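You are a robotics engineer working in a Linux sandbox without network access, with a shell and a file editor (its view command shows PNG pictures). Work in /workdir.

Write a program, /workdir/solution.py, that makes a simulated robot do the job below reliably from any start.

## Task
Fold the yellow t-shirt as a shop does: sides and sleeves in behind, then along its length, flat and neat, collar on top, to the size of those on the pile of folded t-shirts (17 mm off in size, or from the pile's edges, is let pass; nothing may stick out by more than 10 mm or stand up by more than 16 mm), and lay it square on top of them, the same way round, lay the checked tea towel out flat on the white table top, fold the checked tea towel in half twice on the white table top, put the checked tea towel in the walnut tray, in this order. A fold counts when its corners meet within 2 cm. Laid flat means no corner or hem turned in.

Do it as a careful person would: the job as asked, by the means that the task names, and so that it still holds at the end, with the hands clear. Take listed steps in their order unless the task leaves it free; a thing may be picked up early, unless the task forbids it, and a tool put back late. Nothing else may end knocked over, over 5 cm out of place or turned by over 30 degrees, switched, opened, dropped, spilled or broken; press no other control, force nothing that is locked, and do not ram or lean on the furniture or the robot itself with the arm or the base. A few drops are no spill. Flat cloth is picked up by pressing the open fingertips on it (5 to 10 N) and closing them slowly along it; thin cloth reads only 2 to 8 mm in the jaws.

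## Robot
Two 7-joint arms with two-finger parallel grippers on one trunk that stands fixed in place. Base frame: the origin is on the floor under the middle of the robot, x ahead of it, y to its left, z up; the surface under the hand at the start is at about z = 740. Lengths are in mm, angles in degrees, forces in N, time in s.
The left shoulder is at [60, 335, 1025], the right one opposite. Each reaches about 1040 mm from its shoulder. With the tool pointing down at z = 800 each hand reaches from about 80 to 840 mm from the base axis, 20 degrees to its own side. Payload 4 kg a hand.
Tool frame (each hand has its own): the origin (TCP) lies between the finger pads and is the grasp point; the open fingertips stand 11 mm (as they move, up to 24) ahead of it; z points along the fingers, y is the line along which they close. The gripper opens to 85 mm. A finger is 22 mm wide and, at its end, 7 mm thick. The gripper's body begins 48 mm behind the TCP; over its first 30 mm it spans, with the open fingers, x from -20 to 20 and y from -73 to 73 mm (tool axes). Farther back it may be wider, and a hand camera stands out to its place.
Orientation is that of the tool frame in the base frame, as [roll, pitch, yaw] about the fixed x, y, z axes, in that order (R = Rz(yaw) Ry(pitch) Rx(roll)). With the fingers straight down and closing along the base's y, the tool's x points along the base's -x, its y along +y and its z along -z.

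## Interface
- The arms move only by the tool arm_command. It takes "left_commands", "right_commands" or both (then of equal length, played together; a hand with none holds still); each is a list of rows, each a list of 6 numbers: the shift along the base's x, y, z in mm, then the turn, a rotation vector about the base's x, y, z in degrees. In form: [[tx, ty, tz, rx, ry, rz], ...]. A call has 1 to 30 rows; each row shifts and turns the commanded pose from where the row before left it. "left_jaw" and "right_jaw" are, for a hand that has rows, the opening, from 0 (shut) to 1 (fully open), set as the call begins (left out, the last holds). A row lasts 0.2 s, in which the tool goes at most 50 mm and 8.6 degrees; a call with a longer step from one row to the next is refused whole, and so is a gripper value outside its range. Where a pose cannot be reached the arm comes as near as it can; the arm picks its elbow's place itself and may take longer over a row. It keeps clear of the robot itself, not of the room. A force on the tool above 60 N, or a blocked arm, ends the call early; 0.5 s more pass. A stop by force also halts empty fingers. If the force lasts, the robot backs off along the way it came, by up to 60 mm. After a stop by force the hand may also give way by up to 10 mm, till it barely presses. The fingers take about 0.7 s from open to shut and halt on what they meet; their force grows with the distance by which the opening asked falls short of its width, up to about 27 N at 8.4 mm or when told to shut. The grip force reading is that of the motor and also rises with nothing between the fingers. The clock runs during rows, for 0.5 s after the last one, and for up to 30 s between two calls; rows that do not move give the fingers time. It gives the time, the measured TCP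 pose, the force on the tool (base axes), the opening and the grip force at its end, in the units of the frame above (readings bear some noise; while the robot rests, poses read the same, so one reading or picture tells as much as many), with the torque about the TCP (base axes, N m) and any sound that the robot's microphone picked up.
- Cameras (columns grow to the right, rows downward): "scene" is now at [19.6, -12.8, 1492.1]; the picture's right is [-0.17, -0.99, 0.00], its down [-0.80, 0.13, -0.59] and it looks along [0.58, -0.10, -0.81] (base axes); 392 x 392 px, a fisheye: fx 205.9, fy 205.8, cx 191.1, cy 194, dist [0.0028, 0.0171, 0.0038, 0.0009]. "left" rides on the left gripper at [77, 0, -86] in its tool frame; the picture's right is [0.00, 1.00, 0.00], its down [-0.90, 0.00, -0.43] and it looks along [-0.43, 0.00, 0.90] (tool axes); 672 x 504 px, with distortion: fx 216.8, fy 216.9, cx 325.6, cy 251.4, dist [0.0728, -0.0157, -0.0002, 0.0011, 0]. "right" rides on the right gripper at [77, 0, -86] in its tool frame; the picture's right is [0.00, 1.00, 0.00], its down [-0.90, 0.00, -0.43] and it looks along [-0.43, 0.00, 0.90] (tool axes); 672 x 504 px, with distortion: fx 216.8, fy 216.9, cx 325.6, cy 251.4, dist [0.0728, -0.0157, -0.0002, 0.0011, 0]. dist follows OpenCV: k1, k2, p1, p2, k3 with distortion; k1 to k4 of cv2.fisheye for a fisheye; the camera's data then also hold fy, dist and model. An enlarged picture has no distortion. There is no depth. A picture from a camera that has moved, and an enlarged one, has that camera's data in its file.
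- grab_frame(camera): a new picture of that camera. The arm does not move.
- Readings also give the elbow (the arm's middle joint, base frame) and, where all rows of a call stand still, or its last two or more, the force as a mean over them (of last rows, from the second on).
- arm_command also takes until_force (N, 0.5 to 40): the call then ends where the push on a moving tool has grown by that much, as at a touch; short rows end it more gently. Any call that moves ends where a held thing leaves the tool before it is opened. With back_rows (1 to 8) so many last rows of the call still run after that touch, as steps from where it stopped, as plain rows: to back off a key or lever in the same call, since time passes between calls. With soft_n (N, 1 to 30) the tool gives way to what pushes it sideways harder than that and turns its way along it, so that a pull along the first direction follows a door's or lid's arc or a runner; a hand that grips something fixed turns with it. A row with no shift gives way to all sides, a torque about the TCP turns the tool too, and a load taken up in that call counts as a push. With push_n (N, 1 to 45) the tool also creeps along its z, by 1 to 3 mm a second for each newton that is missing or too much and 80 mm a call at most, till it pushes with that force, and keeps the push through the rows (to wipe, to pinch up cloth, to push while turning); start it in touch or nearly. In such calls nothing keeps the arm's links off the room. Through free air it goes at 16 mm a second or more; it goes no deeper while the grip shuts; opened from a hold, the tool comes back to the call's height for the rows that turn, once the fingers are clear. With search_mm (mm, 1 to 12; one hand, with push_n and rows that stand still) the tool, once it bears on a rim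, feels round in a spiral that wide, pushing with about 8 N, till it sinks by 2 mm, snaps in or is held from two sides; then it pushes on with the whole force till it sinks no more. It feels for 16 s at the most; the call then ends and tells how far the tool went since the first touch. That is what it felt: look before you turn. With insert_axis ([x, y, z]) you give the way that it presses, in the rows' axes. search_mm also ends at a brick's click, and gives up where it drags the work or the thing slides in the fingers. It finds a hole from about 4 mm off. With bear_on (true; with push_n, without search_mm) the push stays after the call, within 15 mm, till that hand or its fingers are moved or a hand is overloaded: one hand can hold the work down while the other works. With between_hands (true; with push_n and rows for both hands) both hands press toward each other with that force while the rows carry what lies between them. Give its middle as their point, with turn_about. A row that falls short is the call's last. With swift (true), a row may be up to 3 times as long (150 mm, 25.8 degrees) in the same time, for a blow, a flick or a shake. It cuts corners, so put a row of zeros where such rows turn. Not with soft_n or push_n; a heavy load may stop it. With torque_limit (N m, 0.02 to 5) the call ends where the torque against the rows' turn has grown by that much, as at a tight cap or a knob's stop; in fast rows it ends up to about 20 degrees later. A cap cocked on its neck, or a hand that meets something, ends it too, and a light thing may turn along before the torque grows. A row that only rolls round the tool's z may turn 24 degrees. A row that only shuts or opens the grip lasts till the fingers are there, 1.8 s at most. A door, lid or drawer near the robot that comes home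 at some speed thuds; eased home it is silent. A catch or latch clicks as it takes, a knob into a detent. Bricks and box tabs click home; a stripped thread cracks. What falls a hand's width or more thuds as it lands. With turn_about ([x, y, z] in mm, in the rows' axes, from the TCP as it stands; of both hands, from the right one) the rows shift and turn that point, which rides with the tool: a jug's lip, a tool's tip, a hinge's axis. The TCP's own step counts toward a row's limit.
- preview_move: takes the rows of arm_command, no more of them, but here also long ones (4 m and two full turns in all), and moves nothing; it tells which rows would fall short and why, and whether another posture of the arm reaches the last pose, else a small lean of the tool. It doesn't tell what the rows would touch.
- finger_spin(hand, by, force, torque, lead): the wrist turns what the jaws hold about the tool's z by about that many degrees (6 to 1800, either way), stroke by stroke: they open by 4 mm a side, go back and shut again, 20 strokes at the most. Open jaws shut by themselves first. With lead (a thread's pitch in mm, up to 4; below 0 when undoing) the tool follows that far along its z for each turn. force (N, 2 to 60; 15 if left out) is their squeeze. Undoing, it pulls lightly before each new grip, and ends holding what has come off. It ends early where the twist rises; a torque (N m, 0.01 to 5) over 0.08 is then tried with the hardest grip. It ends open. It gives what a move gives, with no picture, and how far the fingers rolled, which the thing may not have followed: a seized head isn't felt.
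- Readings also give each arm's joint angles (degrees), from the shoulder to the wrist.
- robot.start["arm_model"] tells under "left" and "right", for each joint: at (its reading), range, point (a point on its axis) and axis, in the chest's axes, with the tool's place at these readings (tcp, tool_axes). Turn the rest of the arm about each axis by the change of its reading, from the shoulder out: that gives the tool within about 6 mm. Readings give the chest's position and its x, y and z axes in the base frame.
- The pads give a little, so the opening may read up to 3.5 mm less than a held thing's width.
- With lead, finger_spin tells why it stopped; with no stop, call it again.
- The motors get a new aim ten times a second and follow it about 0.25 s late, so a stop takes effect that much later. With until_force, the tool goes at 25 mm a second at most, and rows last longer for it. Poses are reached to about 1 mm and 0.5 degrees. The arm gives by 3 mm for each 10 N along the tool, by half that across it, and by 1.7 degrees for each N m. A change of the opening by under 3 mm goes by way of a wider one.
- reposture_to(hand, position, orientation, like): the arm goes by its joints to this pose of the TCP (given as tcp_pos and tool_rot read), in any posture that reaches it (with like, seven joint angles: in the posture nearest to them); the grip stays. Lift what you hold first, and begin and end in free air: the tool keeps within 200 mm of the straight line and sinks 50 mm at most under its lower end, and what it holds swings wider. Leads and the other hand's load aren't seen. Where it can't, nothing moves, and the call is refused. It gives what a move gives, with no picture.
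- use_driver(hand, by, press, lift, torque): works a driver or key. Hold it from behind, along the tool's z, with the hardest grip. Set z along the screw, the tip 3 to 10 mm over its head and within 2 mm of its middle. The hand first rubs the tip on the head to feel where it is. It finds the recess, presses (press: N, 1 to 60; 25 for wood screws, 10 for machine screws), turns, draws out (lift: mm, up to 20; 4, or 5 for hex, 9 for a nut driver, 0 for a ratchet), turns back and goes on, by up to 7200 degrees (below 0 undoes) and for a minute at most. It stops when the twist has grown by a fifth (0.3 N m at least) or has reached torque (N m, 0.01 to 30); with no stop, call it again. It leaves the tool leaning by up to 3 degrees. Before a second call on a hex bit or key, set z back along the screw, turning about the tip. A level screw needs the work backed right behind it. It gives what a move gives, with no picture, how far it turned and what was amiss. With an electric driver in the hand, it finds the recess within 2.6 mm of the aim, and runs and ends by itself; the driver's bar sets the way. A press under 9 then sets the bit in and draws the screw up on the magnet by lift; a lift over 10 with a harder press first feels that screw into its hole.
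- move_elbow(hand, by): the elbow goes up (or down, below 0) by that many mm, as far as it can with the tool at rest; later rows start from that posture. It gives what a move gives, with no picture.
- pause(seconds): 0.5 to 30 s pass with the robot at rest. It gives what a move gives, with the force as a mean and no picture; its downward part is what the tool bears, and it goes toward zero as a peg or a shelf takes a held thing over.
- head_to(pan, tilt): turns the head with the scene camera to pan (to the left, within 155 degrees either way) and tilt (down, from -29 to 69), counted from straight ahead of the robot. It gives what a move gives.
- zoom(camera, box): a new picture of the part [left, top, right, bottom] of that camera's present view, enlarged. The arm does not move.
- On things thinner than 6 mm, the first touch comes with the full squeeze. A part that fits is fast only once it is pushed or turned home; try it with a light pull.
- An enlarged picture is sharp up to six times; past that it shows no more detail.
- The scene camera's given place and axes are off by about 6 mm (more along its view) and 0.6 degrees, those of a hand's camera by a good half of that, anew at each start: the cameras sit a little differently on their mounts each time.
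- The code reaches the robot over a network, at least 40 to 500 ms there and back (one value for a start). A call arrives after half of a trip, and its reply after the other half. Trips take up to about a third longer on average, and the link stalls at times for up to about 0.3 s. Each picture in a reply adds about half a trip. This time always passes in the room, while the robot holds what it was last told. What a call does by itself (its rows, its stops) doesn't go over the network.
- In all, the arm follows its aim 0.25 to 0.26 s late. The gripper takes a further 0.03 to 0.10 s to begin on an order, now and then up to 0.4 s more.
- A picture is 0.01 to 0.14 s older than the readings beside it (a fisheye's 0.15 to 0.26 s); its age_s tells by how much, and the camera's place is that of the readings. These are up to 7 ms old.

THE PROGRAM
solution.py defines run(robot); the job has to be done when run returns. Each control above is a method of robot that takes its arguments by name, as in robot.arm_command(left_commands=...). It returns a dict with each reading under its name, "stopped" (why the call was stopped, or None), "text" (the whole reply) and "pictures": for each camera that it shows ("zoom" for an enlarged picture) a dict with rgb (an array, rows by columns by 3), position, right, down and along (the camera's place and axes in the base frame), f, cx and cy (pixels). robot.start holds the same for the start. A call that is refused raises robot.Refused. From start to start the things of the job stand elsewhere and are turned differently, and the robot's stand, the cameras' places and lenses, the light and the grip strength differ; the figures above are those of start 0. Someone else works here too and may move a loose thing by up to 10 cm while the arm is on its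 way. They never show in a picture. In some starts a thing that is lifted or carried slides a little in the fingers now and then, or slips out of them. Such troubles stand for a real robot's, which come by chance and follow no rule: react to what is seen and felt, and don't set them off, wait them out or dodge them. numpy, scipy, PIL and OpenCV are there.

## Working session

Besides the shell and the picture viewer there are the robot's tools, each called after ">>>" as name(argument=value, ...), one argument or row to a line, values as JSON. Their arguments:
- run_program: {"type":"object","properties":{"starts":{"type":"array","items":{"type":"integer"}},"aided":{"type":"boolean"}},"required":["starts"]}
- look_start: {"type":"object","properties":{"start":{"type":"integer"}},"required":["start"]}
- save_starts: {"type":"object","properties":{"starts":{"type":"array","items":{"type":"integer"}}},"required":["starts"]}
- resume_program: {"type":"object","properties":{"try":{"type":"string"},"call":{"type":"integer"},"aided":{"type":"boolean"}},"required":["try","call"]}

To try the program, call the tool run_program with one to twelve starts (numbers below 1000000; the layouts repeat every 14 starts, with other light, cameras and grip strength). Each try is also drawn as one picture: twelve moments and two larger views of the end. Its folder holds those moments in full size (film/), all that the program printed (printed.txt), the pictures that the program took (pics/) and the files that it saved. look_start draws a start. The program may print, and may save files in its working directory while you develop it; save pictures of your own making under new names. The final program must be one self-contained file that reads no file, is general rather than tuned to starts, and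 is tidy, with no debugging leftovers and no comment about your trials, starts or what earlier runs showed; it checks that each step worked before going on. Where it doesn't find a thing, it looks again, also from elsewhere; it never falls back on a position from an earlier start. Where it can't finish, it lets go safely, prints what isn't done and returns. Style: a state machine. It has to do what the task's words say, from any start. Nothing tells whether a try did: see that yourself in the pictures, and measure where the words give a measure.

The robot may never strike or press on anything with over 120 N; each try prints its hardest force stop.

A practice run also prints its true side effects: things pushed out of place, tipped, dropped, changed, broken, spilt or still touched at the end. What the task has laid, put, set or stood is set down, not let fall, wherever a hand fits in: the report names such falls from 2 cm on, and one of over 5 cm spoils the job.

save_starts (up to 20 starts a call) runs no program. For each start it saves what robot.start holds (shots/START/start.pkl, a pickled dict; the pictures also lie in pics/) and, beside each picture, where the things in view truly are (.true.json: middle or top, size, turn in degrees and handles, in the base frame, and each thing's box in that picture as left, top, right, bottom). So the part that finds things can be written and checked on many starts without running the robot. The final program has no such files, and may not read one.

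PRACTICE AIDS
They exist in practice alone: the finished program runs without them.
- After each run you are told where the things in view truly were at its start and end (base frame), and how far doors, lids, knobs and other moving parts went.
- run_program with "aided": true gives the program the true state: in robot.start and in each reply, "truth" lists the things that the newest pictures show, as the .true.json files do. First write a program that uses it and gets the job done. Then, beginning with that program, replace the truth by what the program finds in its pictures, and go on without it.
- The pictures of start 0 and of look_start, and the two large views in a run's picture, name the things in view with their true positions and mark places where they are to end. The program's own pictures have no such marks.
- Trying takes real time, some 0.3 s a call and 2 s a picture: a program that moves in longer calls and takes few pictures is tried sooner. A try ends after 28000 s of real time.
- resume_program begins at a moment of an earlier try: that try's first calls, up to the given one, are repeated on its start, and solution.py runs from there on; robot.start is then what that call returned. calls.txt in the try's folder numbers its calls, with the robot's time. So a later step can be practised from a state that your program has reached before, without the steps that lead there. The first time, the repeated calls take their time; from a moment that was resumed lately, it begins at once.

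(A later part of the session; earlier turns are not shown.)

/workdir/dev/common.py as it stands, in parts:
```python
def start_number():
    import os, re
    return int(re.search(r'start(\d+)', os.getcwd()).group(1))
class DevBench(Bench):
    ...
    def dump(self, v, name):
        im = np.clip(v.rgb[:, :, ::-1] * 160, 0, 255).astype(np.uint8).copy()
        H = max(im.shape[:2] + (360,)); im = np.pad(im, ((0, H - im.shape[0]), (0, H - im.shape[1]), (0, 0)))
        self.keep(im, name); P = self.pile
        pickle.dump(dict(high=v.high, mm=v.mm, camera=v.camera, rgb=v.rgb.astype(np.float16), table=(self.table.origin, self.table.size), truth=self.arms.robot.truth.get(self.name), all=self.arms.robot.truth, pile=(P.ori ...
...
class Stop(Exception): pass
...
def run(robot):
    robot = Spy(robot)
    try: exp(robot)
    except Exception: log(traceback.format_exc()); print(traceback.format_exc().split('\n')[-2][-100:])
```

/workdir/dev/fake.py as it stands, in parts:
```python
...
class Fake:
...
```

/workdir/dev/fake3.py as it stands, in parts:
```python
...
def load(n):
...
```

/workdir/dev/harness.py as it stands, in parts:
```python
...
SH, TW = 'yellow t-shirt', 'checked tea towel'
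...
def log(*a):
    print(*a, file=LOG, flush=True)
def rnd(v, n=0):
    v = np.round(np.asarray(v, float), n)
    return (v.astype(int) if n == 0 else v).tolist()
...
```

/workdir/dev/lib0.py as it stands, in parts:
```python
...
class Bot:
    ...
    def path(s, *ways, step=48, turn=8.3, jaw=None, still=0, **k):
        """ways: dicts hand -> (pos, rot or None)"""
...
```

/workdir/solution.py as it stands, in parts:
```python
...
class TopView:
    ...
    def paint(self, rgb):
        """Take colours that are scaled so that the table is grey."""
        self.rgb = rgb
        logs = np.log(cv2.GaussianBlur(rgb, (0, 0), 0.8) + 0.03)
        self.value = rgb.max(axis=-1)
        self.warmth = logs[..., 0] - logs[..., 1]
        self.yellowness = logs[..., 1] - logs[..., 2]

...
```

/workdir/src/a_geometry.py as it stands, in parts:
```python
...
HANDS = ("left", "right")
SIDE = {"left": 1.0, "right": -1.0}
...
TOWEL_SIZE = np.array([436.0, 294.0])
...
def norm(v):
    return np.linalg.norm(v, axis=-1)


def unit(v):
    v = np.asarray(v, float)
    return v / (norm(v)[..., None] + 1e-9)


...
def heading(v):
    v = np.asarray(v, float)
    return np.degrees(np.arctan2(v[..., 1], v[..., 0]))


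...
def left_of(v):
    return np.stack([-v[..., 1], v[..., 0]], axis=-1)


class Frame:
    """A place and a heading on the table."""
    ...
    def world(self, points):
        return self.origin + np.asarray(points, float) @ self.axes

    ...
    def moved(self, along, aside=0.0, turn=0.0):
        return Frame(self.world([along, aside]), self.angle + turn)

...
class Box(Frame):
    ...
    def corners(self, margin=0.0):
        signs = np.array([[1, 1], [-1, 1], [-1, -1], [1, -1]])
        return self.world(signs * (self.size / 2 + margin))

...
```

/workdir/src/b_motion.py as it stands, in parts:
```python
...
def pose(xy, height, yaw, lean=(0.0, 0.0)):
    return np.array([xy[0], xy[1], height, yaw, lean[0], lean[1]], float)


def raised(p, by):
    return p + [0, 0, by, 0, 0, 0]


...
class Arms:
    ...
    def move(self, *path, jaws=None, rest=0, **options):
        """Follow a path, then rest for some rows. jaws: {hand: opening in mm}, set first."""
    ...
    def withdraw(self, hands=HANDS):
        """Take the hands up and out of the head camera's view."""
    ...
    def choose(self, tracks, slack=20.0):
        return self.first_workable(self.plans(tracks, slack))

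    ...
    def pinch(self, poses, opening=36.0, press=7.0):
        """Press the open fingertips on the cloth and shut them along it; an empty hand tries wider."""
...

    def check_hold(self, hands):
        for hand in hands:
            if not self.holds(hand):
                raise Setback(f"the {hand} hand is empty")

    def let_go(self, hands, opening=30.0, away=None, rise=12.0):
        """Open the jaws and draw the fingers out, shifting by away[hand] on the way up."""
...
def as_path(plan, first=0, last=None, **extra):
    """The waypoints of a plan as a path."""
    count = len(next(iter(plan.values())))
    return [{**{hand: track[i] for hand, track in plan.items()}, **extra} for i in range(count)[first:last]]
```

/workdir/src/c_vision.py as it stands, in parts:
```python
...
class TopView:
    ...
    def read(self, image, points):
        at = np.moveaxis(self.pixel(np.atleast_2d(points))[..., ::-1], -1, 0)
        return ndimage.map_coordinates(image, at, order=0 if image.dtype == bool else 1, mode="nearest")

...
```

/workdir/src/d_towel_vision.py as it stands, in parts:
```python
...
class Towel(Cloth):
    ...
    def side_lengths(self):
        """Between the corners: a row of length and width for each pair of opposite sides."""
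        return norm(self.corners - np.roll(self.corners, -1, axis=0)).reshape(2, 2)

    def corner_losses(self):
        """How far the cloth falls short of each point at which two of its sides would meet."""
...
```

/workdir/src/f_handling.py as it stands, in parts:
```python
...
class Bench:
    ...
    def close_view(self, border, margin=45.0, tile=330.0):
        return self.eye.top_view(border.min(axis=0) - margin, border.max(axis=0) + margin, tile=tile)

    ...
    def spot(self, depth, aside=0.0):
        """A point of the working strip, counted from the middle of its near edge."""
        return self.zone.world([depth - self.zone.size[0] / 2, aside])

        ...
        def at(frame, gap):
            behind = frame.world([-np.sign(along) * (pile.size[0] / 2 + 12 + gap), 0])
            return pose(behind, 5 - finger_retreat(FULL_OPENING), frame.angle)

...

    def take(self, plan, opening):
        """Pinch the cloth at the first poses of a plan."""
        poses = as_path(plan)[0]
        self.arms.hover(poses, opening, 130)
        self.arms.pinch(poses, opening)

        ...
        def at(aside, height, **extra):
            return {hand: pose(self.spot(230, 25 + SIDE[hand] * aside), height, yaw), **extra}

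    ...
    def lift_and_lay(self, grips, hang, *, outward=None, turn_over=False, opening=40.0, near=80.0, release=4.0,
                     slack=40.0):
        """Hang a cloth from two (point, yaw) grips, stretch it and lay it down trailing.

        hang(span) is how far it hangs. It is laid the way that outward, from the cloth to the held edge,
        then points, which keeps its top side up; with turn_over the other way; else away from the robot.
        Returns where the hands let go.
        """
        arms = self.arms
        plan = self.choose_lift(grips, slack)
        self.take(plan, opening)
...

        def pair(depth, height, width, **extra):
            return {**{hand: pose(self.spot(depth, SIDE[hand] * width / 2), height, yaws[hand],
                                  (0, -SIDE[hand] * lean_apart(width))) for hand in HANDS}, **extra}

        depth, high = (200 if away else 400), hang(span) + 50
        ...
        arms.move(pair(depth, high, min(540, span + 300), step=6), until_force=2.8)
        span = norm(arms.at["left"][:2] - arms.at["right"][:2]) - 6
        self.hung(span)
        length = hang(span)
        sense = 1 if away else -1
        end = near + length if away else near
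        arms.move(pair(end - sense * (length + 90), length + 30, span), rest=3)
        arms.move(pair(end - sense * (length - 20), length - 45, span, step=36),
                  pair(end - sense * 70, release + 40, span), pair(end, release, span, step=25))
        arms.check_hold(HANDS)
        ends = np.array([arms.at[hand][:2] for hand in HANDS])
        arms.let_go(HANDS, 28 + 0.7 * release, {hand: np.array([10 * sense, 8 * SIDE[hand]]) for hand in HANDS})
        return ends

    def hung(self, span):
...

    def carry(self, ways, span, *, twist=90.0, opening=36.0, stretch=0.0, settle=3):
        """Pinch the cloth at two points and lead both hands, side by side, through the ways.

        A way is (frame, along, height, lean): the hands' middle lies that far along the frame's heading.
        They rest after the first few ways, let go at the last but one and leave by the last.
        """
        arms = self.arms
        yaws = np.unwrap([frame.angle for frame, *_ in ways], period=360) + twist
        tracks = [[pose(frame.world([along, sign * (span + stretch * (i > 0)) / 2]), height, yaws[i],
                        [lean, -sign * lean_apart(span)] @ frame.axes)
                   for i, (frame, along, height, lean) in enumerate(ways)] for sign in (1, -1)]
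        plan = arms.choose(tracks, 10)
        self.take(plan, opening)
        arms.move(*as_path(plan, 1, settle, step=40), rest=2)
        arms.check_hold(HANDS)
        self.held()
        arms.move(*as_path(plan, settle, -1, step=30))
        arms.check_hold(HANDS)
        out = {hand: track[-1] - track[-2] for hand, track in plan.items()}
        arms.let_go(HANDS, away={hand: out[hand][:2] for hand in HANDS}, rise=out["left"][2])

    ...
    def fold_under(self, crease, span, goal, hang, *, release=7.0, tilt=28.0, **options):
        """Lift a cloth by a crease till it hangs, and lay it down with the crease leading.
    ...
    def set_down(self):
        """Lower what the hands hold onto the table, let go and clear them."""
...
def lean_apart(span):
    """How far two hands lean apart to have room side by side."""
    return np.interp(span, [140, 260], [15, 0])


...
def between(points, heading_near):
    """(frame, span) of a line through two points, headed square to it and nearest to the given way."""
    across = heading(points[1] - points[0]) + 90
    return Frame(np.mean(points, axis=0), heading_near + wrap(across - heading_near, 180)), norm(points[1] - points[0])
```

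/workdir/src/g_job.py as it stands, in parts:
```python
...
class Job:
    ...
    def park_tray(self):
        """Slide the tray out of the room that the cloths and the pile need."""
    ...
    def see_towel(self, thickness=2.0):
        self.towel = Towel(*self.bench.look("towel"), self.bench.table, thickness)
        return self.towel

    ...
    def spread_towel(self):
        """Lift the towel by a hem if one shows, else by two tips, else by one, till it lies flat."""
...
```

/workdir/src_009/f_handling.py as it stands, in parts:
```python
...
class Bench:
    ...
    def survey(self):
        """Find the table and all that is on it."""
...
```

```bash
cd /workdir
ls shots | tr '\n' ' '; python3 - <<'E'
import json,glob
for s in range(14):
    T={}
    for f in glob.glob(f'shots/{s}/**/*.true.json',recursive=True):
        d=json.load(open(f)); d=d if isinstance(d,list) else d.get('things',d)
        for t in d: T[t['name']]=t
    g=lambda n,k='centre':[int(v) for v in T[n][k][:2]] if n in T else None
    print(s,'table',g('white table top','top'),'shirt',g('yellow t-shirt'),'towel',g('checked tea towel'),'pile',g('folded blue t-shirt'),'tray',g('walnut tray'))
E
cat build.sh; cat dev/fake4.py; grep -E "^STATE" runs/010_start43/log.txt | head -16; nproc
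```

```text
0 1 10 11 12 13 2 3 4 5 6 7 8 9 0 table [699, -40] shirt [770, 341] towel [521, 357] pile None tray [647, -79]
1 table [699, -40] shirt [789, 308] towel [507, 318] pile None tray None
2 table [699, 110] shirt [799, 521] towel [511, 478] pile None tray [693, 42]
3 table [699, -90] shirt [796, 297] towel [495, 273] pile [492, -458] tray None
4 table [699, -190] shirt [786, 136] towel [478, 133] pile None tray None
5 table [699, -40] shirt [809, 328] towel [486, 344] pile None tray [580, -39]
6 table [699, -90] shirt [794, 323] towel [484, 241] pile None tray [738, -183]
7 table [699, 10] shirt [778, 440] towel [536, 351] pile [511, -268] tray None
8 table [699, -90] shirt [787, 250] towel [509, 303] pile None tray None
9 table [699, -40] shirt [785, 367] towel [487, 364] pile [579, -348] tray [684, -15]
10 table [699, -190] shirt [787, 184] towel [515, 209] pile None tray [558, -193]
11 table [699, 110] shirt [773, 509] towel [486, 433] pile [475, -215] tray None
12 table [699, -90] shirt [780, 293] towel [496, 272] pile None tray None
13 table [699, 110] shirt [793, 504] towel [517, 422] pile None tray [640, 115]
#!/bin/bash
cd /workdir
if [ "$1" = final ]; then cat src/*.py > solution.py; else cat src/*.py dev/harness.py "$@" > solution.py; fi
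python3 -c "import solution" && wc -l solution.py; date
# scripted dry run of the state machine: checks planning per layout
import sys, os, cv2, time, numpy as np
sys.path.insert(0, '/workdir/dev'); from fake import Fake
YC = {0:-40,1:-40,2:110,3:-90,4:-190,5:-40,6:-90,7:10,8:-90,9:-40,10:-190,11:110,12:-90,13:110}
PILE = {0:(603,-457,28),1:(478,-412,4),2:(585,-280,14),3:(492,-458,4),4:(535,-590,15),5:(581,-371,-2),6:(523,-525,-13),7:(511,-268,-2),8:(495,-508,2),9:(579,-348,13),10:(557,-553,22),11:(475,-215,2),12:(488,-487,3),13:(573,-301,3)}
TRAY = {0:(645,-80,111),1:(787,-297,177),2:(691,42,20),3:(767,-448,2),4:(726,-250,28),5:(579,-39,111),6:(736,-183,23),7:(787,-357,76),8:(760,-307,77),9:(683,-14,107),10:(556,-193,8),11:(738,-218,90),12:(754,-424,80),13:(649,109,145)}
def synth(g, pts):
    v = g['TopView'](pts.min(0) - 40, pts.max(0) + 40, 1.0, 0, np.array([20, 0, 750.])); m = v.filled(pts)
    rgb = np.ones(v.shape + (3,), np.float32); rgb[m] *= 1.2
    c = np.linalg.norm(v.points - pts.mean(0), axis=-1) < 15; rgb[c] = (1.2, .2, .2); v.paint(rgb); return v, m
def go(n, verbose):
    d = f'/tmp/fake_start{n}'; os.system(f'rm -rf {d}; mkdir {d}'); os.chdir(d)
    g = {'__name__': 'sol'}; exec(compile(open('/workdir/solution.py').read(), '/workdir/solution.py', 'exec'), g)
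    Box, Fr = g['Box'], g['Frame']; D = g['DevBench']; D.held = D.hung = D.top = D.calibrate = D.dump = D.close_view = lambda *a: None; L = n % 14; p = PILE[L]
    W = dict(pile=Box(p[:2], p[2] + 90, (223, 182)), tray=Box(TRAY[L][:2], TRAY[L][2], (270, 194)), heap=np.array([500., YC[L] + 360]), sheap=np.array([790., YC[L] + 370]), n={})
    out = []
    def overview(B):
        B.arms.withdraw(); B.table = Box((699, YC[L]), 0, (690, 1190)); B.cloth_borders = {}
        if 'towelpts' in W: B.cloth_borders['towel'] = g['resample'](W['towelpts'], 12)
        else: B.cloth_borders['towel'] = W['heap'] + 105 * g['ray'](np.arange(0, 360, 15))
        if B.state in ('survey', 'park_tray'): B.cloth_borders['shirt'] = W['sheap'] + 110 * g['ray'](np.arange(0, 360, 15))
        return 1
    D.overview = overview; g['find_pile'] = lambda *a: W['pile']; g['find_tray'] = lambda *a: W['tray']; g['Arms'].feel_height = lambda *a: 40
    half = np.array([(-5,151),(262,157),(250,198),(342,243),(395,130),(428,62),(438,50),(421,0)], float); T = np.vstack([half, half[-2::-1] * [1, -1]])
    def look(B, name):
        B.arms.withdraw(); y0 = B.zone.origin[1]; s = B.state; i = W['n'][s] = W['n'].get(s, -1) + 1; J = W['job']
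        if s == 'spread_shirt': pts = [np.array([[600, y0 + 100], [700, y0 - 110], [800, y0 + 100.]]), Fr((950, y0), 180).world(np.clip(T, [120, -300], 500)), Fr((812, y0), 180).world(T)][min(i, 2)]
        elif s == 'fold_second_side': W['F'] = J.shirt_frame; pts = W['F'].world(np.clip(T, [-9, -300], [500, 90]))
        elif s == 'fetch_pile': pts = W['F'].world(np.clip(T, [-9, -90], [500, 90]))
        elif name == 'shirt': pts = (W['pile'].corners() - [20, 0]) * 750 / 698 + [20, 0]
        elif s == 'spread_towel': pts = [W['heap'] + 100 * g['ray'](np.arange(0, 360, 72)), np.array([[580, y0 + 280], [520, y0], [580, y0 - 190], [640, y0.item()]]), Box((590, y0) if n % 2 else (660, y0), 90 * (n % 2), (436, 294)).corners()][min(i, 2)]
        elif s == 'quarter_towel': pts = Box(J.fold_edge.world([-100, 0]), J.fold_edge.angle, (218, 294)).corners()
        else: pts = W['towelpts'] = Box(J.fold_edge.world([-65, 0]), J.fold_edge.angle, (147, 218)).corners()
        return synth(g, pts)
    D.look = look
    def intray(J): W['towelpts'] = W['tray'].corners(-30); return True
    g['Job'].towel_in_tray = intray
    init = g['Job'].__init__
    def ini(J, r): init(J, r); W['job'] = J
    g['Job'].__init__ = ini
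    B0 = D.__mro__[1]; pp, sh, tg = B0.push_pile, B0.shift_heap, B0.tray_grips
    def push(B, goal): pp(B, goal); W['pile'] = Box(goal.origin, goal.angle, B.pile.size); out.append('pile->%s' % g['rnd'](np.r_[goal.origin, goal.angle]))
    def shift(B, a, b): sh(B, a, b); W['heap'] = b + [12, 0]; out.append('heap->%s' % g['rnd'](b))
    def grips(B, route): W['route'] = route; return tg(B, route)
    st = B0.slide_tray
    def slide(B, goals): st(B, goals); r = W['route']; W['tray'] = Box(r[-1, :2], r[-1, 2], B.tray.size); out.append('tray->%s/%d' % (g['rnd'](r[-1]), len(r)))
    D.push_pile, D.shift_heap, D.tray_grips, D.slide_tray = push, shift, grips, slide
    fw = g['Arms'].first_workable
    def first(s, plans):
        plan = fw(s, plans); out.append('%s:%.0f' % (W['job'].bench.state[:9], min(c for c, _ in plans)))
        if verbose: print(out[-1], {h[0]: [g['rnd'](t[0]), g['rnd'](s.within_reach(h, t[-1]))] for h, t in plan.items()})
        return plan
    g['Arms'].first_workable = first
    f = Fake(n); t = time.process_time(); g['run'](f); print(n, 'y0', W['job'].bench.zone.origin[1], 'sim %.0f cpu %.0f' % (f.t, time.process_time() - t), ' '.join(out)); os.system('grep -A12 Traceback log.txt | tail -8; grep FAULT log.txt')
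if __name__ == '__main__':
    for n in map(int, sys.argv[1:]): go(n, len(sys.argv) == 2)
STATE survey call 2 sim 1.2 real 3
STATE park_tray call 22 sim 38.3 real 53
STATE park_tray call 32 sim 51.6 real 75
STATE spread_shirt call 36 sim 54.5 real 83
STATE spread_shirt call 46 sim 74.5 real 243
STATE spread_shirt call 63 sim 112.2 real 604
STATE spread_shirt call 80 sim 140.9 real 759
STATE fold_first_side call 86 sim 143.9 real 766
STATE fold_second_side call 108 sim 194.9 real 1026
STATE fetch_pile call 126 sim 227.0 real 1236
STATE fold_onto_pile call 143 sim 250.9 real 1272
STATE check_shirt call 155 sim 278.8 real 1543
STATE return_pile call 167 sim 297.3 real 1593
STATE return_pile call 178 sim 320.1 real 1663
STATE spread_towel call 184 sim 323.8 real 1671
STATE spread_towel call 212 sim 383.1 real 1800
2
```

```bash
cd /workdir; sed -n 95,271p src/c_vision.py
```

```text
def outward(border, reach=3):
    return -left_of(unit(np.roll(border, -reach, axis=0) - np.roll(border, reach, axis=0)))


def main_patch(mask, weight=None):
    """The connected part of a mask with the most weight, holes filled."""
    labels, count = ndimage.label(mask)
    if count == 0:
        return mask
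    sums = ndimage.sum_labels(mask if weight is None else weight, labels, range(1, count + 1))
    return ndimage.binary_fill_holes(labels == 1 + sums.argmax())


class Eye:
    """Looks with the head camera, which is aimed once and then calibrated on the fingertips."""

    def __init__(self, arms):
        self.arms = arms
        self.correction = np.zeros(6)
        self.grey = None
        arms.call("head_to", pan=0, tilt=50)
        self.wide = arms.call("grab_frame", camera="scene")["pictures"]["scene"]

    def camera(self):
        """The camera's place, its height counted from the table."""
        return self.wide["position"] + self.correction[:3] - [0, 0, self.arms.table_z]

    def picture(self, points):
        """An enlarged picture that shows these points in space."""
        wide = self.wide
        seen = (points - wide["position"]) @ np.array([wide["right"], wide["down"], wide["along"]]).T
        angle = np.arctan2(norm(seen[:, :2]), seen[:, 2])
        bent = angle * (1 + sum(k * angle ** (2 * i + 2) for i, k in enumerate(wide["dist"])))
        pixels = unit(seen[:, :2]) * bent[:, None] * wide["f"] + [wide["cx"], wide["cy"]]
        middle = (pixels.min(axis=0) + pixels.max(axis=0)) / 2
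        half = max(28, np.ptp(pixels, axis=0).max() / 2 + 4)
        box = np.clip(np.r_[middle - half, middle + half], 0, len(wide["rgb"])).round()
        reply = self.arms.call("zoom", camera="scene", box=box.astype(int).tolist())
        return Picture(reply["pictures"]["zoom"], self.correction)

    def top_view(self, low, high, mm=1.0, height=0.0, tile=400.0):
        """Put a top view together from pictures that each show about tile mm of the table."""
        low, high = np.array(low, float), np.array(high, float)
        counts = np.ceil((high - low) / [1.25 * tile, tile]).astype(int)
        pictures = []
        for cell in np.ndindex(*counts):
            corners = low + (cell + np.array([[0, 0], [0, 1], [1, 0], [1, 1]])) * (high - low) / counts
            pictures.append(self.picture(np.c_[corners, [self.arms.table_z + height] * 4]))
        return self.compose(pictures, TopView(low, high, mm, height, self.camera()))

    def compose(self, pictures, view):
        points = np.dstack([view.points, np.full(view.shape, self.arms.table_z + view.height)])
        rgb = np.zeros(view.shape + (3,), np.float32)
        nearest = np.full(view.shape, np.inf)
        for picture in pictures:
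            colours, inside = picture.colours(points)
            off_centre = np.abs(picture.pixels(points) - len(picture.data["rgb"]) / 2).max(axis=-1)
            better = inside & (off_centre < nearest)
            rgb[better], nearest[better] = colours[better], off_centre[better]
        view.paint(rgb / self.table_colour(rgb[np.isfinite(nearest)]).astype(np.float32))
        return view

    def table_colour(self, colours):
        """The table's colour among these: the commonest bright tint at first, later the like of it."""
        colours = colours[::5] + 1.0
        tints = -np.diff(np.log(colours), axis=1)
        if self.grey is None:
            bright = colours.min(axis=1) >= np.median(colours.min(axis=1))
            self.grey = np.median(colours[bright], axis=0)
        alike = norm(tints + np.diff(np.log(self.grey))) < 0.08
        return np.median(colours[alike], axis=0) if alike.mean() > 0.03 else self.grey

    def fingertip(self, hand):
        """(picture data, true point, its pixel) for the end of the dark line between the shut pads."""
        tip, turn = self.arms.measured(hand)
        side, across, down = turn.as_matrix().T
        mark, mm = tip - 11 * side, 0.25
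        picture = self.picture(mark + np.array([[-25], [25]]))
        grid = np.arange(-45, 30, mm)[:, None, None] * down + np.arange(-30, 30, mm)[:, None] * across
        grey = cv2.GaussianBlur(picture.colours(mark + grid)[0].mean(axis=-1), (0, 0), 1) + 8
        ridge = np.minimum(np.roll(grey, 9, axis=1), np.roll(grey, -9, axis=1)) - grey
        ridge[:, :9] = ridge[:, -9:] = 0
        row, column = np.unravel_index(ndimage.uniform_filter1d(ridge, 72, axis=0).argmax(), ridge.shape)
        line = ridge[:, max(0, column - 2):column + 3].max(axis=1)
        strength = np.median(line[max(0, row - 30):row + 30])
        if strength < 0.12 * grey[row, column]:
            return None
        end = row + np.argmax(np.cumsum(line[row:] - strength / 2))
        return picture.data, mark, picture.pixels(mark + grid[end, column])

    def calibrate(self, sightings):
        def errors(correction):
            misses = [(Picture(data, correction).pixels(mark) - pixel) / data["f"] * norm(mark - data["position"])
                      for data, mark, pixel in sightings]
            return np.r_[np.ravel(misses) / 0.6, correction / [7, 7, 7, 0.7, 0.7, 0.7]]

        self.correction = optimize.least_squares(errors, self.correction, loss="soft_l1", f_scale=1.5).x


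# ---------------------------------------------------------------- finding things

def fit_box(border):
    """The rectangle that a roughly rectangular outline follows; its heading runs along its length."""
    (x, y), size, angle = cv2.minAreaRect(border.astype(np.float32))
    box = Box((x, y), angle, size) if size[0] >= size[1] else Box((x, y), angle + 90, size[::-1])

    def errors(v):
        return Box(v[:2], v[2], v[3:]).beyond(border)

    v = optimize.least_squares(errors, np.r_[box.origin, box.angle, box.size], loss="cauchy", f_scale=2).x
    return Box(v[:2], v[2], v[3:])


def bounding_box(border, angle):
    local = Frame((0, 0), angle).local(border)
    middle = (local.min(axis=0) + local.max(axis=0)) / 2
    return Box(Frame((0, 0), angle).world(middle), angle, np.ptp(local, axis=0))


def find_table(view):
    xs, ys = np.moveaxis(view.points, -1, 0)
    plain = (np.hypot(view.warmth, view.yellowness) < 0.1) & (view.value > 0.45)
    white = main_patch(view.opened(plain & (xs < xs.max() - 150), 8))
    if view.area(white) < 2e5:
        raise Setback("the white table top is not in view")
    near = np.median(np.where(white, xs, np.inf).min(axis=0)[white.any(axis=0)]) + 14
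    right, left = (sign * np.median(np.where(white, sign * ys, np.inf).min(axis=1)[white.any(axis=1)])
                   for sign in (1, -1))
    return Box((near + TABLE_DEPTH / 2, (left + right) / 2), 0, (TABLE_DEPTH, left - right))


def shirt_mask(view, table):
    yellow = (view.yellowness > 0.45) & (view.yellowness > 1.5 * view.warmth) & (view.warmth > -0.1)
    return main_patch(view.opened(yellow & (table.beyond(view.points) < 60), 1.5))


def red_checks(view):
    return (view.warmth > 0.55) & (view.yellowness < 0.4 * view.warmth) & (view.value > 0.45)


def find_tray(view, table):
    brown = (view.warmth > 0.12) & (view.yellowness > -0.2) & (view.yellowness < 0.55) & (view.value < 0.8)
    brown &= table.beyond(view.points) < 8
    wood = main_patch(view.opened(ndimage.binary_fill_holes(view.closed(brown, 3)), 12), view.opened(brown, 16))
    if view.area(wood) < 2.5e4:
        raise Setback("the tray is not in view")
    hull = cv2.convexHull(view.points[wood].astype(np.float32))[:, 0]
    return fit_box(view.footprint(view.filled(hull), 0, TRAY_HEIGHT))


def collar_first(border):
    """The rectangle round a folded shirt, headed toward the end that the shoulders and neck notch."""
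    angle = fit_box(border).angle
    for _ in range(2):
        box = bounding_box(border, angle)
        local = box.local(border)
        sides = [local[(abs(local[:, 0]) < 0.36 * box.size[0]) & (sign * local[:, 1] > 0.3 * box.size[1])]
                 for sign in (1, -1)]
        slopes = [np.polyfit(*side.T, 1)[0] for side in sides if len(side) > 5]
        angle += np.degrees(np.arctan(np.mean(slopes or [0])))
    box = bounding_box(border, angle)
    local = box.local(border)
    notch = [-box.beyond(border[sign * local[:, 0] > 0.3 * box.size[0]]).mean() for sign in (1, -1)]
    return bounding_box(border, wrap(angle + (180 if notch[1] > notch[0] else 0)))


def find_pile(view, table, height):
    tint = np.hypot(view.warmth, view.yellowness)
    cool = (tint > 0.2) & (view.warmth < 0) & (table.beyond(view.points) < -8)
    pile = main_patch(view.opened(cool, 12))
    if view.area(pile) < 2e4:
        raise Setback("the pile is not in view")
    hue = np.degrees(np.arctan2(view.yellowness, -view.warmth))
    top = main_patch(view.opened(cool & view.grown(pile, 12) & (abs(hue - np.median(hue[pile])) < 35), 2))
    return collar_first(view.footprint(top, height - 11, height - 11))
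```

```bash
cd /workdir; cp -r src src_010; python3 - <<'E'
import re
p='src/f_handling.py'; s=open(p).read()
s=s.replace('''                     slack=40.0):
        """Hang a cloth from two''','''                     slack=40.0, tilt=0.0, smooth=0.0):
        """Hang a cloth from two''')
s=s.replace('''        def pair(depth, height, width, **extra):
            return {**{hand: pose(self.spot(depth, SIDE[hand] * width / 2), height, yaws[hand],
                                  (0, -SIDE[hand] * lean_apart(width))) for hand in HANDS}, **extra}
''','''        def pair(depth, height, width, lean=0.0, **extra):
            return {**{hand: pose(self.spot(depth, SIDE[hand] * width / 2), height, yaws[hand],
                                  (lean, -SIDE[hand] * lean_apart(width))) for hand in HANDS}, **extra}
''')
s=s.replace('''                  pair(end - sense * 70, release + 40, span), pair(end, release, span, step=25))
        arms.check_hold(HANDS)
        ends = np.array([arms.at[hand][:2] for hand in HANDS])
        arms.let_go(HANDS, 28 + 0.7 * release, {hand: np.array([10 * sense, 8 * SIDE[hand]]) for hand in HANDS})
        return ends
''','''                  pair(end - sense * 70, release + 40, span, -sense * tilt),
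                  pair(end, release, span, -sense * tilt, step=25))
        arms.check_hold(HANDS)
        ends = np.array([arms.at[hand][:2] for hand in HANDS])
        if smooth:
            arms.move(jaws=dict.fromkeys(HANDS, 10), rest=1)
            arms.stroke({hand: np.array([8 * sense, 66 * SIDE[hand]]) for hand in HANDS}, smooth)
        else:
            arms.let_go(HANDS, 28 + 0.7 * release, {hand: np.array([10 * sense, 8 * SIDE[hand]]) for hand in HANDS})
        return ends

    def stroke_apart(self, starts, length, press=2.5):
        """Set the shut fingertips on two points of a cloth and stroke away from each other."""
        ways = length * unit(starts - starts[::-1])
        plan = self.arms.choose([[pose(start, 4, 0), pose(start + way, 4, 0)] for start, way in zip(starts, ways)], 90)
        self.arms.move({hand: raised(track[0], 100) for hand, track in plan.items()},
                       {hand: raised(track[0], 14) for hand, track in plan.items()}, as_path(plan)[0],
                       jaws=dict.fromkeys(HANDS, 0))
        self.arms.stroke({hand: (track[1] - track[0])[:2] for hand, track in plan.items()}, press)
''')
s=s.replace('''opening=36.0, stretch=0.0, settle=3):''','''opening=36.0, stretch=0.0, settle=3, press=7.0):''')
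s=s.replace('''        plan = arms.choose(tracks, 10)
        self.take(plan, opening)''','''        plan = arms.choose(tracks, 10)
        self.take(plan, opening, press)''')
s=s.replace('''    def take(self, plan, opening):''','''    def take(self, plan, opening, press=7.0):''').replace('self.arms.pinch(poses, opening)','self.arms.pinch(poses, opening, press)')
open(p,'w').write(s)
p='src/b_motion.py'; s=open(p).read()
s=s.replace('''    def check_hold(self, hands):''','''    def stroke(self, ways, press):
        """Press the fingertips lightly on what lies under them, slide them by ways[hand] and lift them."""
        here = {hand: self.at[hand] for hand in ways}
        self.move(here, here, here, {**{hand: here[hand] + pose(way, 0, 0) for hand, way in ways.items()}, "step": 10},
                  push_n=press)
        self.move({hand: raised(self.at[hand], 90) for hand in ways})

    def check_hold(self, hands):''')
open(p,'w').write(s)
E
cat > dev/e8.py <<'E'
def corner_errors(T):
    c = np.array(T['own_corners'])[:, :2]; best = None
    for flip in (1, -1):
        m = np.array([[-218, -147], [-218, 147], [218, 147], [218, -147.]]) * [1, flip]
        a = np.angle(np.sum((c - c.mean(0)) @ [1, 1j] * np.conj(m @ [1, 1j]))); F = Frame(c.mean(0), np.degrees(a)); e = norm(F.world(m) - c)
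        if best is None or e.sum() < best.sum(): best = e
    return best
class J(DevJob):
    REAL_LIMIT = 1750
    def see(self, tag):
        self.bench.state = tag; t = self.see_towel(); T = self.arms.robot.truth[TW]; c = np.array(T['own_corners'])
        try: cl = rnd(t.corner_losses())
        except Exception: cl = None
        log('RES', tag, 'pic', self.bench.k, 'call', self.arms.robot.n, 'open', T['lies_open'], 'top', T['top_z'] - 740, 'sides', rnd(norm(c - np.roll(c, -1, 0)) - [294, 436, 294, 436]), 'z', rnd(c[:, 2] - 740), 'vis', round(100 * t.area / TOWEL_SIZE.prod()), rnd((t.side_lengths() - TOWEL_SIZE).ravel()), cl)
        return t
    def towel_grips(self, towel, ends, is_hem, inset=19, depth=13, twist=0):
        if not is_hem: return super().towel_grips(towel, ends, is_hem)
        d = unit(ends[1] - ends[0]); n = left_of(d)
        return [(ends[0] + inset * d + depth * n, heading(n) + twist), (ends[1] - inset * d + depth * n, heading(n) + twist)]
    def lies_flat(self, t):
        return t.area > 0.8 * TOWEL_SIZE.prod() and (TOWEL_SIZE - t.side_lengths()).max() < 95
    def smooth(self, tag):
        c = self.towel.corners
        for pair in sorted(([0, 2], [1, 3]), key=lambda p: norm(c[p[0]] - c[p[1]])):
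            e = c[pair]; self.bench.stroke_apart(e - self.sdepth * unit(e - e[::-1]), self.sdepth + 15 + (norm(TOWEL_SIZE) - norm(e[0] - e[1])) / 2, self.spress)
        return self.see(tag)
    def hem_lift(self, v):
        t = self.towel; c = t.corners; loss = t.corner_losses()
        inset, depth, twist, opening, release, flip, tilt, smooth = LIFTS[v]
        for pair in sorted(([0, 1], [2, 3]), key=lambda p: loss[p].max()):
            ends = c[pair]
            with contextlib.suppress(OutOfReach):
                self.bench.lift_and_lay(self.towel_grips(t, ends, True, inset, depth, twist), lambda s: 300, outward=ends.mean(0) - t.centre, opening=opening, near=100, release=release, slack=16, turn_over=flip, tilt=tilt, smooth=smooth * self.spress)
                break
        return self.see('L%d' % v)
    def open_up(self):
        for _ in range(9):
            try:
                if self.spread_towel() != 'spread_towel': return
            except Setback: self.bench.set_down()
        raise Stop('not open')
    def towel_fold(self, points, goal, hang):
        crease, span = between(points, goal.angle); o, p, inset = self.fold2 if hang < 200 else (28, 7, 16)
        if hang < 200: goal = goal.moved(40)
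        self.bench.fold_under(crease, span - 2 * inset, goal, hang, release=6, tilt=28, opening=o, stretch=2, press=p)
    def towel_in_tray(self):
        B = self.bench; B.arms.withdraw(); B.dump(B.close_view(B.tray.corners(), 40), 'towel'); raise Stop('end')
LIFTS = [(19, 13, 0, 38, 24, False, 0, 0), (32, 13, 0, 32, 12, False, 0, 0), (32, 13, 0, 32, 3, False, 0, 1), (17, 13, 0, 34, 35, True, 40, 0), (15, 15, 90, 32, 10, True, 28, 0), (42, 13, 0, 32, 3, False, 0, 1)]
def exp(robot):
    s = start_number(); j = J(robot); k = [63, 67, 58, 55, 77, 81, 72, 69, 91, 95, 86, 83].index(s)
    j.spress = (2, 4)[k // 6]; j.sdepth = (18, 28)[k // 3 % 2]; j.fold2 = [(50, 7, 16), (50, 13, 16), (66, 7, 16), (66, 13, 16), (40, 18, 16), (54, 10, 28)][k % 6]
    order = [[0, 2, 3], [1, 4, 5], [2, 3, 1], [5, 0, 4], [3, 5, 0], [4, 1, 2]][(k + k // 6) % 6]
    log('VARIANT', j.spress, j.sdepth, j.fold2, order)
    j.survey()
    while j.park_tray() == 'park_tray': pass
    j.open_up(); j.see('open')
    for v in [None] + order:
        if time.time() - robot.t0 > 1250: break
        try:
            if v is None: j.smooth('S')
            else: j.hem_lift(v)
            j.smooth('S')
        except Setback as e:
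            log('SETBACK', e); j.bench.set_down(); j.open_up(); j.see('open')
    j.run('halve_towel')
E
./build.sh dev/common.py dev/e8.py; cat dev/fake.py
```

```text
1929 solution.py
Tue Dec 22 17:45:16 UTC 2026
import pickle, json, numpy as np, sys, os
from scipy.spatial.transform import Rotation as R
class Fake:
    class Refused(Exception): pass
    def __init__(s, n):
        s.start = pickle.load(open(f'/workdir/shots/{n%14}/start.pkl','rb')); s.r = dict(s.start); s.t = 0
        s.start['truth'] = sum([json.load(open(f'/workdir/shots/{n%14}/pics/000_{c}.true.json'))['things'] for c in ('scene','left','right')], [])
    def _o(s): return dict(s.r, pictures={}, time_s=s.t)
    def arm_command(s, **k):
        for h in ('left','right'):
            rows = k.get(h+'_commands', []); assert len(rows) <= 30
            for r in rows:
                m = 3 if k.get('swift') else 1
                assert np.linalg.norm(r[:3]) <= 50*m and np.linalg.norm(r[3:]) <= 8.6*m, r
                s.r[h+'_tcp_pos'] = list(np.add(s.r[h+'_tcp_pos'], r[:3]))
                s.r[h+'_tool_rot'] = list((R.from_rotvec(r[3:],degrees=True)*R.from_euler('xyz',s.r[h+'_tool_rot'],degrees=True)).as_euler('xyz',degrees=True))
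            if h+'_jaw' in k: s.r[h+'_gripper_width'] = max(3, 85*k[h+'_jaw']); s.r[h+'_finger_force'] = 27*(k[h+'_jaw']==0)
        s.t += 0.7 + 0.2*max(len(k.get(h+'_commands', [])) for h in ('left','right'))
        return s._o()
    def reposture_to(s, hand, position, orientation, like):
        s.r[hand+'_tcp_pos'] = position; s.r[hand+'_tool_rot'] = orientation; s.r[hand+'_joint angles'] = like; return s._o()
    def head_to(s, **k): return s._o()
    def pause(s, **k): return s._o()
    def preview_move(s, **k): return dict(text='ok', stopped=None, pictures={})
    def grab_frame(s, camera): return dict(text='ok', stopped=None, pictures={camera: s.start['pictures'][camera]})
    def zoom(s, camera, box): return dict(text='ok', stopped=None, pictures={'zoom': s.start['pictures'][camera]})
if __name__ == '__main__':
    for n in map(int, sys.argv[1:]):
        d = f'/tmp/fake_start{n}'; os.system(f'rm -rf {d}; mkdir {d}'); os.chdir(d)
        g = {'__name__': 'sol'}; exec(compile(open('/workdir/solution.py').read(), '/workdir/solution.py', 'exec'), g); f = Fake(n); g['run'](f); print(n, 'sim', f.t)
```

```bash
cd /workdir; sed -i 's/key=lambda p: loss\[p\].max()):/key=lambda p: -c[p, 0].sum() if flip else loss[p].max()):/; s/opening=opening, near=100,/opening=opening, near=170 if flip else 100,/' dev/e8.py; ./build.sh dev/common.py dev/e8.py
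cat > dev/fake5.py <<'E'
# dry run of towel experiments with recorded views
import sys, os, cv2, time, glob, pickle, numpy as np
sys.path.insert(0, '/workdir/dev'); from fake import Fake; from fake4 import YC, PILE, TRAY
def go(n):
    d = f'/tmp/fake_start{n}'; os.system(f'rm -rf {d}; mkdir {d}'); os.chdir(d)
    g = {'__name__': 'sol'}; exec(compile(open('/workdir/solution.py').read(), '/workdir/solution.py', 'exec'), g)
    Box = g['Box']; D = g['DevBench']; D.held = D.top = D.calibrate = D.dump = D.close_view = lambda *a: None; L = n % 14; p = PILE[L]
    W = dict(pile=Box(p[:2], p[2] + 90, (223, 182)), tray=Box((850, -300), 90, (270, 194)), i=0); out = []
    def overview(B): B.arms.withdraw(); B.table = Box((699, YC[L]), 0, (690, 1190)); B.cloth_borders = {}; return 1
    D.overview = overview; g['find_pile'] = lambda *a: W['pile']; g['find_tray'] = lambda *a: W['tray']
    def look(B, name):
        B.arms.withdraw(); W['i'] += 1
        r, k = {'quarter_towel': (48, 24), 'fetch_tray': (51, 29), 'load_tray': (51, 29)}.get(B.state) or [(48, 20), (42, 14), (42, 15), (51, 23), (48, 21), (43, 24)][W['i'] % 6]
        d = pickle.load(open(glob.glob(f'/workdir/runs/010_start{r}/v{k}*.pkl')[0], 'rb')); rgb = d['rgb'].astype(np.float32)
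        v = g['TopView'](d['high'] - (np.array(rgb.shape[:2]) - 0.5) * d['mm'], d['high'], d['mm'], 0, d['camera']); v.paint(rgb); B.arms.robot.truth[g['TW']] = d['truth']
        return v, g['towel_mask'](v, B.table)
    D.look = look
    def slide(B, goals): W['tray'] = Box(goals[0][:2], goals[0][2], B.tray.size)
    D.slide_tray = slide; fw = g['Arms'].first_workable
    def first(s, plans): plan = fw(s, plans); out.append('%.0f' % min(c for c, _ in plans)); return plan
    g['Arms'].first_workable = first
    f = Fake(n); g['run'](f); print(n, 'sim %.0f' % f.t, ' '.join(out)); os.system('grep -A22 Traceback log.txt | tail -5')
for n in map(int, sys.argv[1:]): go(n)
E
python3 dev/fake5.py 63 67 77
```

```text
1929 solution.py
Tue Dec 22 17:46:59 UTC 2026
  File "/workdir/solution.py", line 1911, in towel_in_tray
    B = self.bench; B.arms.withdraw(); B.dump(B.close_view(B.tray.corners(), 40), 'towel'); raise Stop('end')
                                                                                            ^^^^^^^^^^^^^^^^^
sol.Stop: end

  File "/workdir/solution.py", line 1911, in towel_in_tray
    B = self.bench; B.arms.withdraw(); B.dump(B.close_view(B.tray.corners(), 40), 'towel'); raise Stop('end')
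                                                                                            ^^^^^^^^^^^^^^^^^
sol.Stop: end

  File "/workdir/solution.py", line 1911, in towel_in_tray
    B = self.bench; B.arms.withdraw(); B.dump(B.close_view(B.tray.corners(), 40), 'towel'); raise Stop('end')
                                                                                            ^^^^^^^^^^^^^^^^^
sol.Stop: end

sol.Stop: end
63 sim 350 0 121 27 10 10 28 34 3 27 2 28 34 4 27 59 20 43
sol.Stop: end
67 sim 356 1 122 31 10 10 28 34 5 31 36 28 34 6 31 59 23 43
sol.Stop: end
77 sim 352 0 121 27 9 10 27 33 4 27 2 27 33 3 27 59 20 43
```

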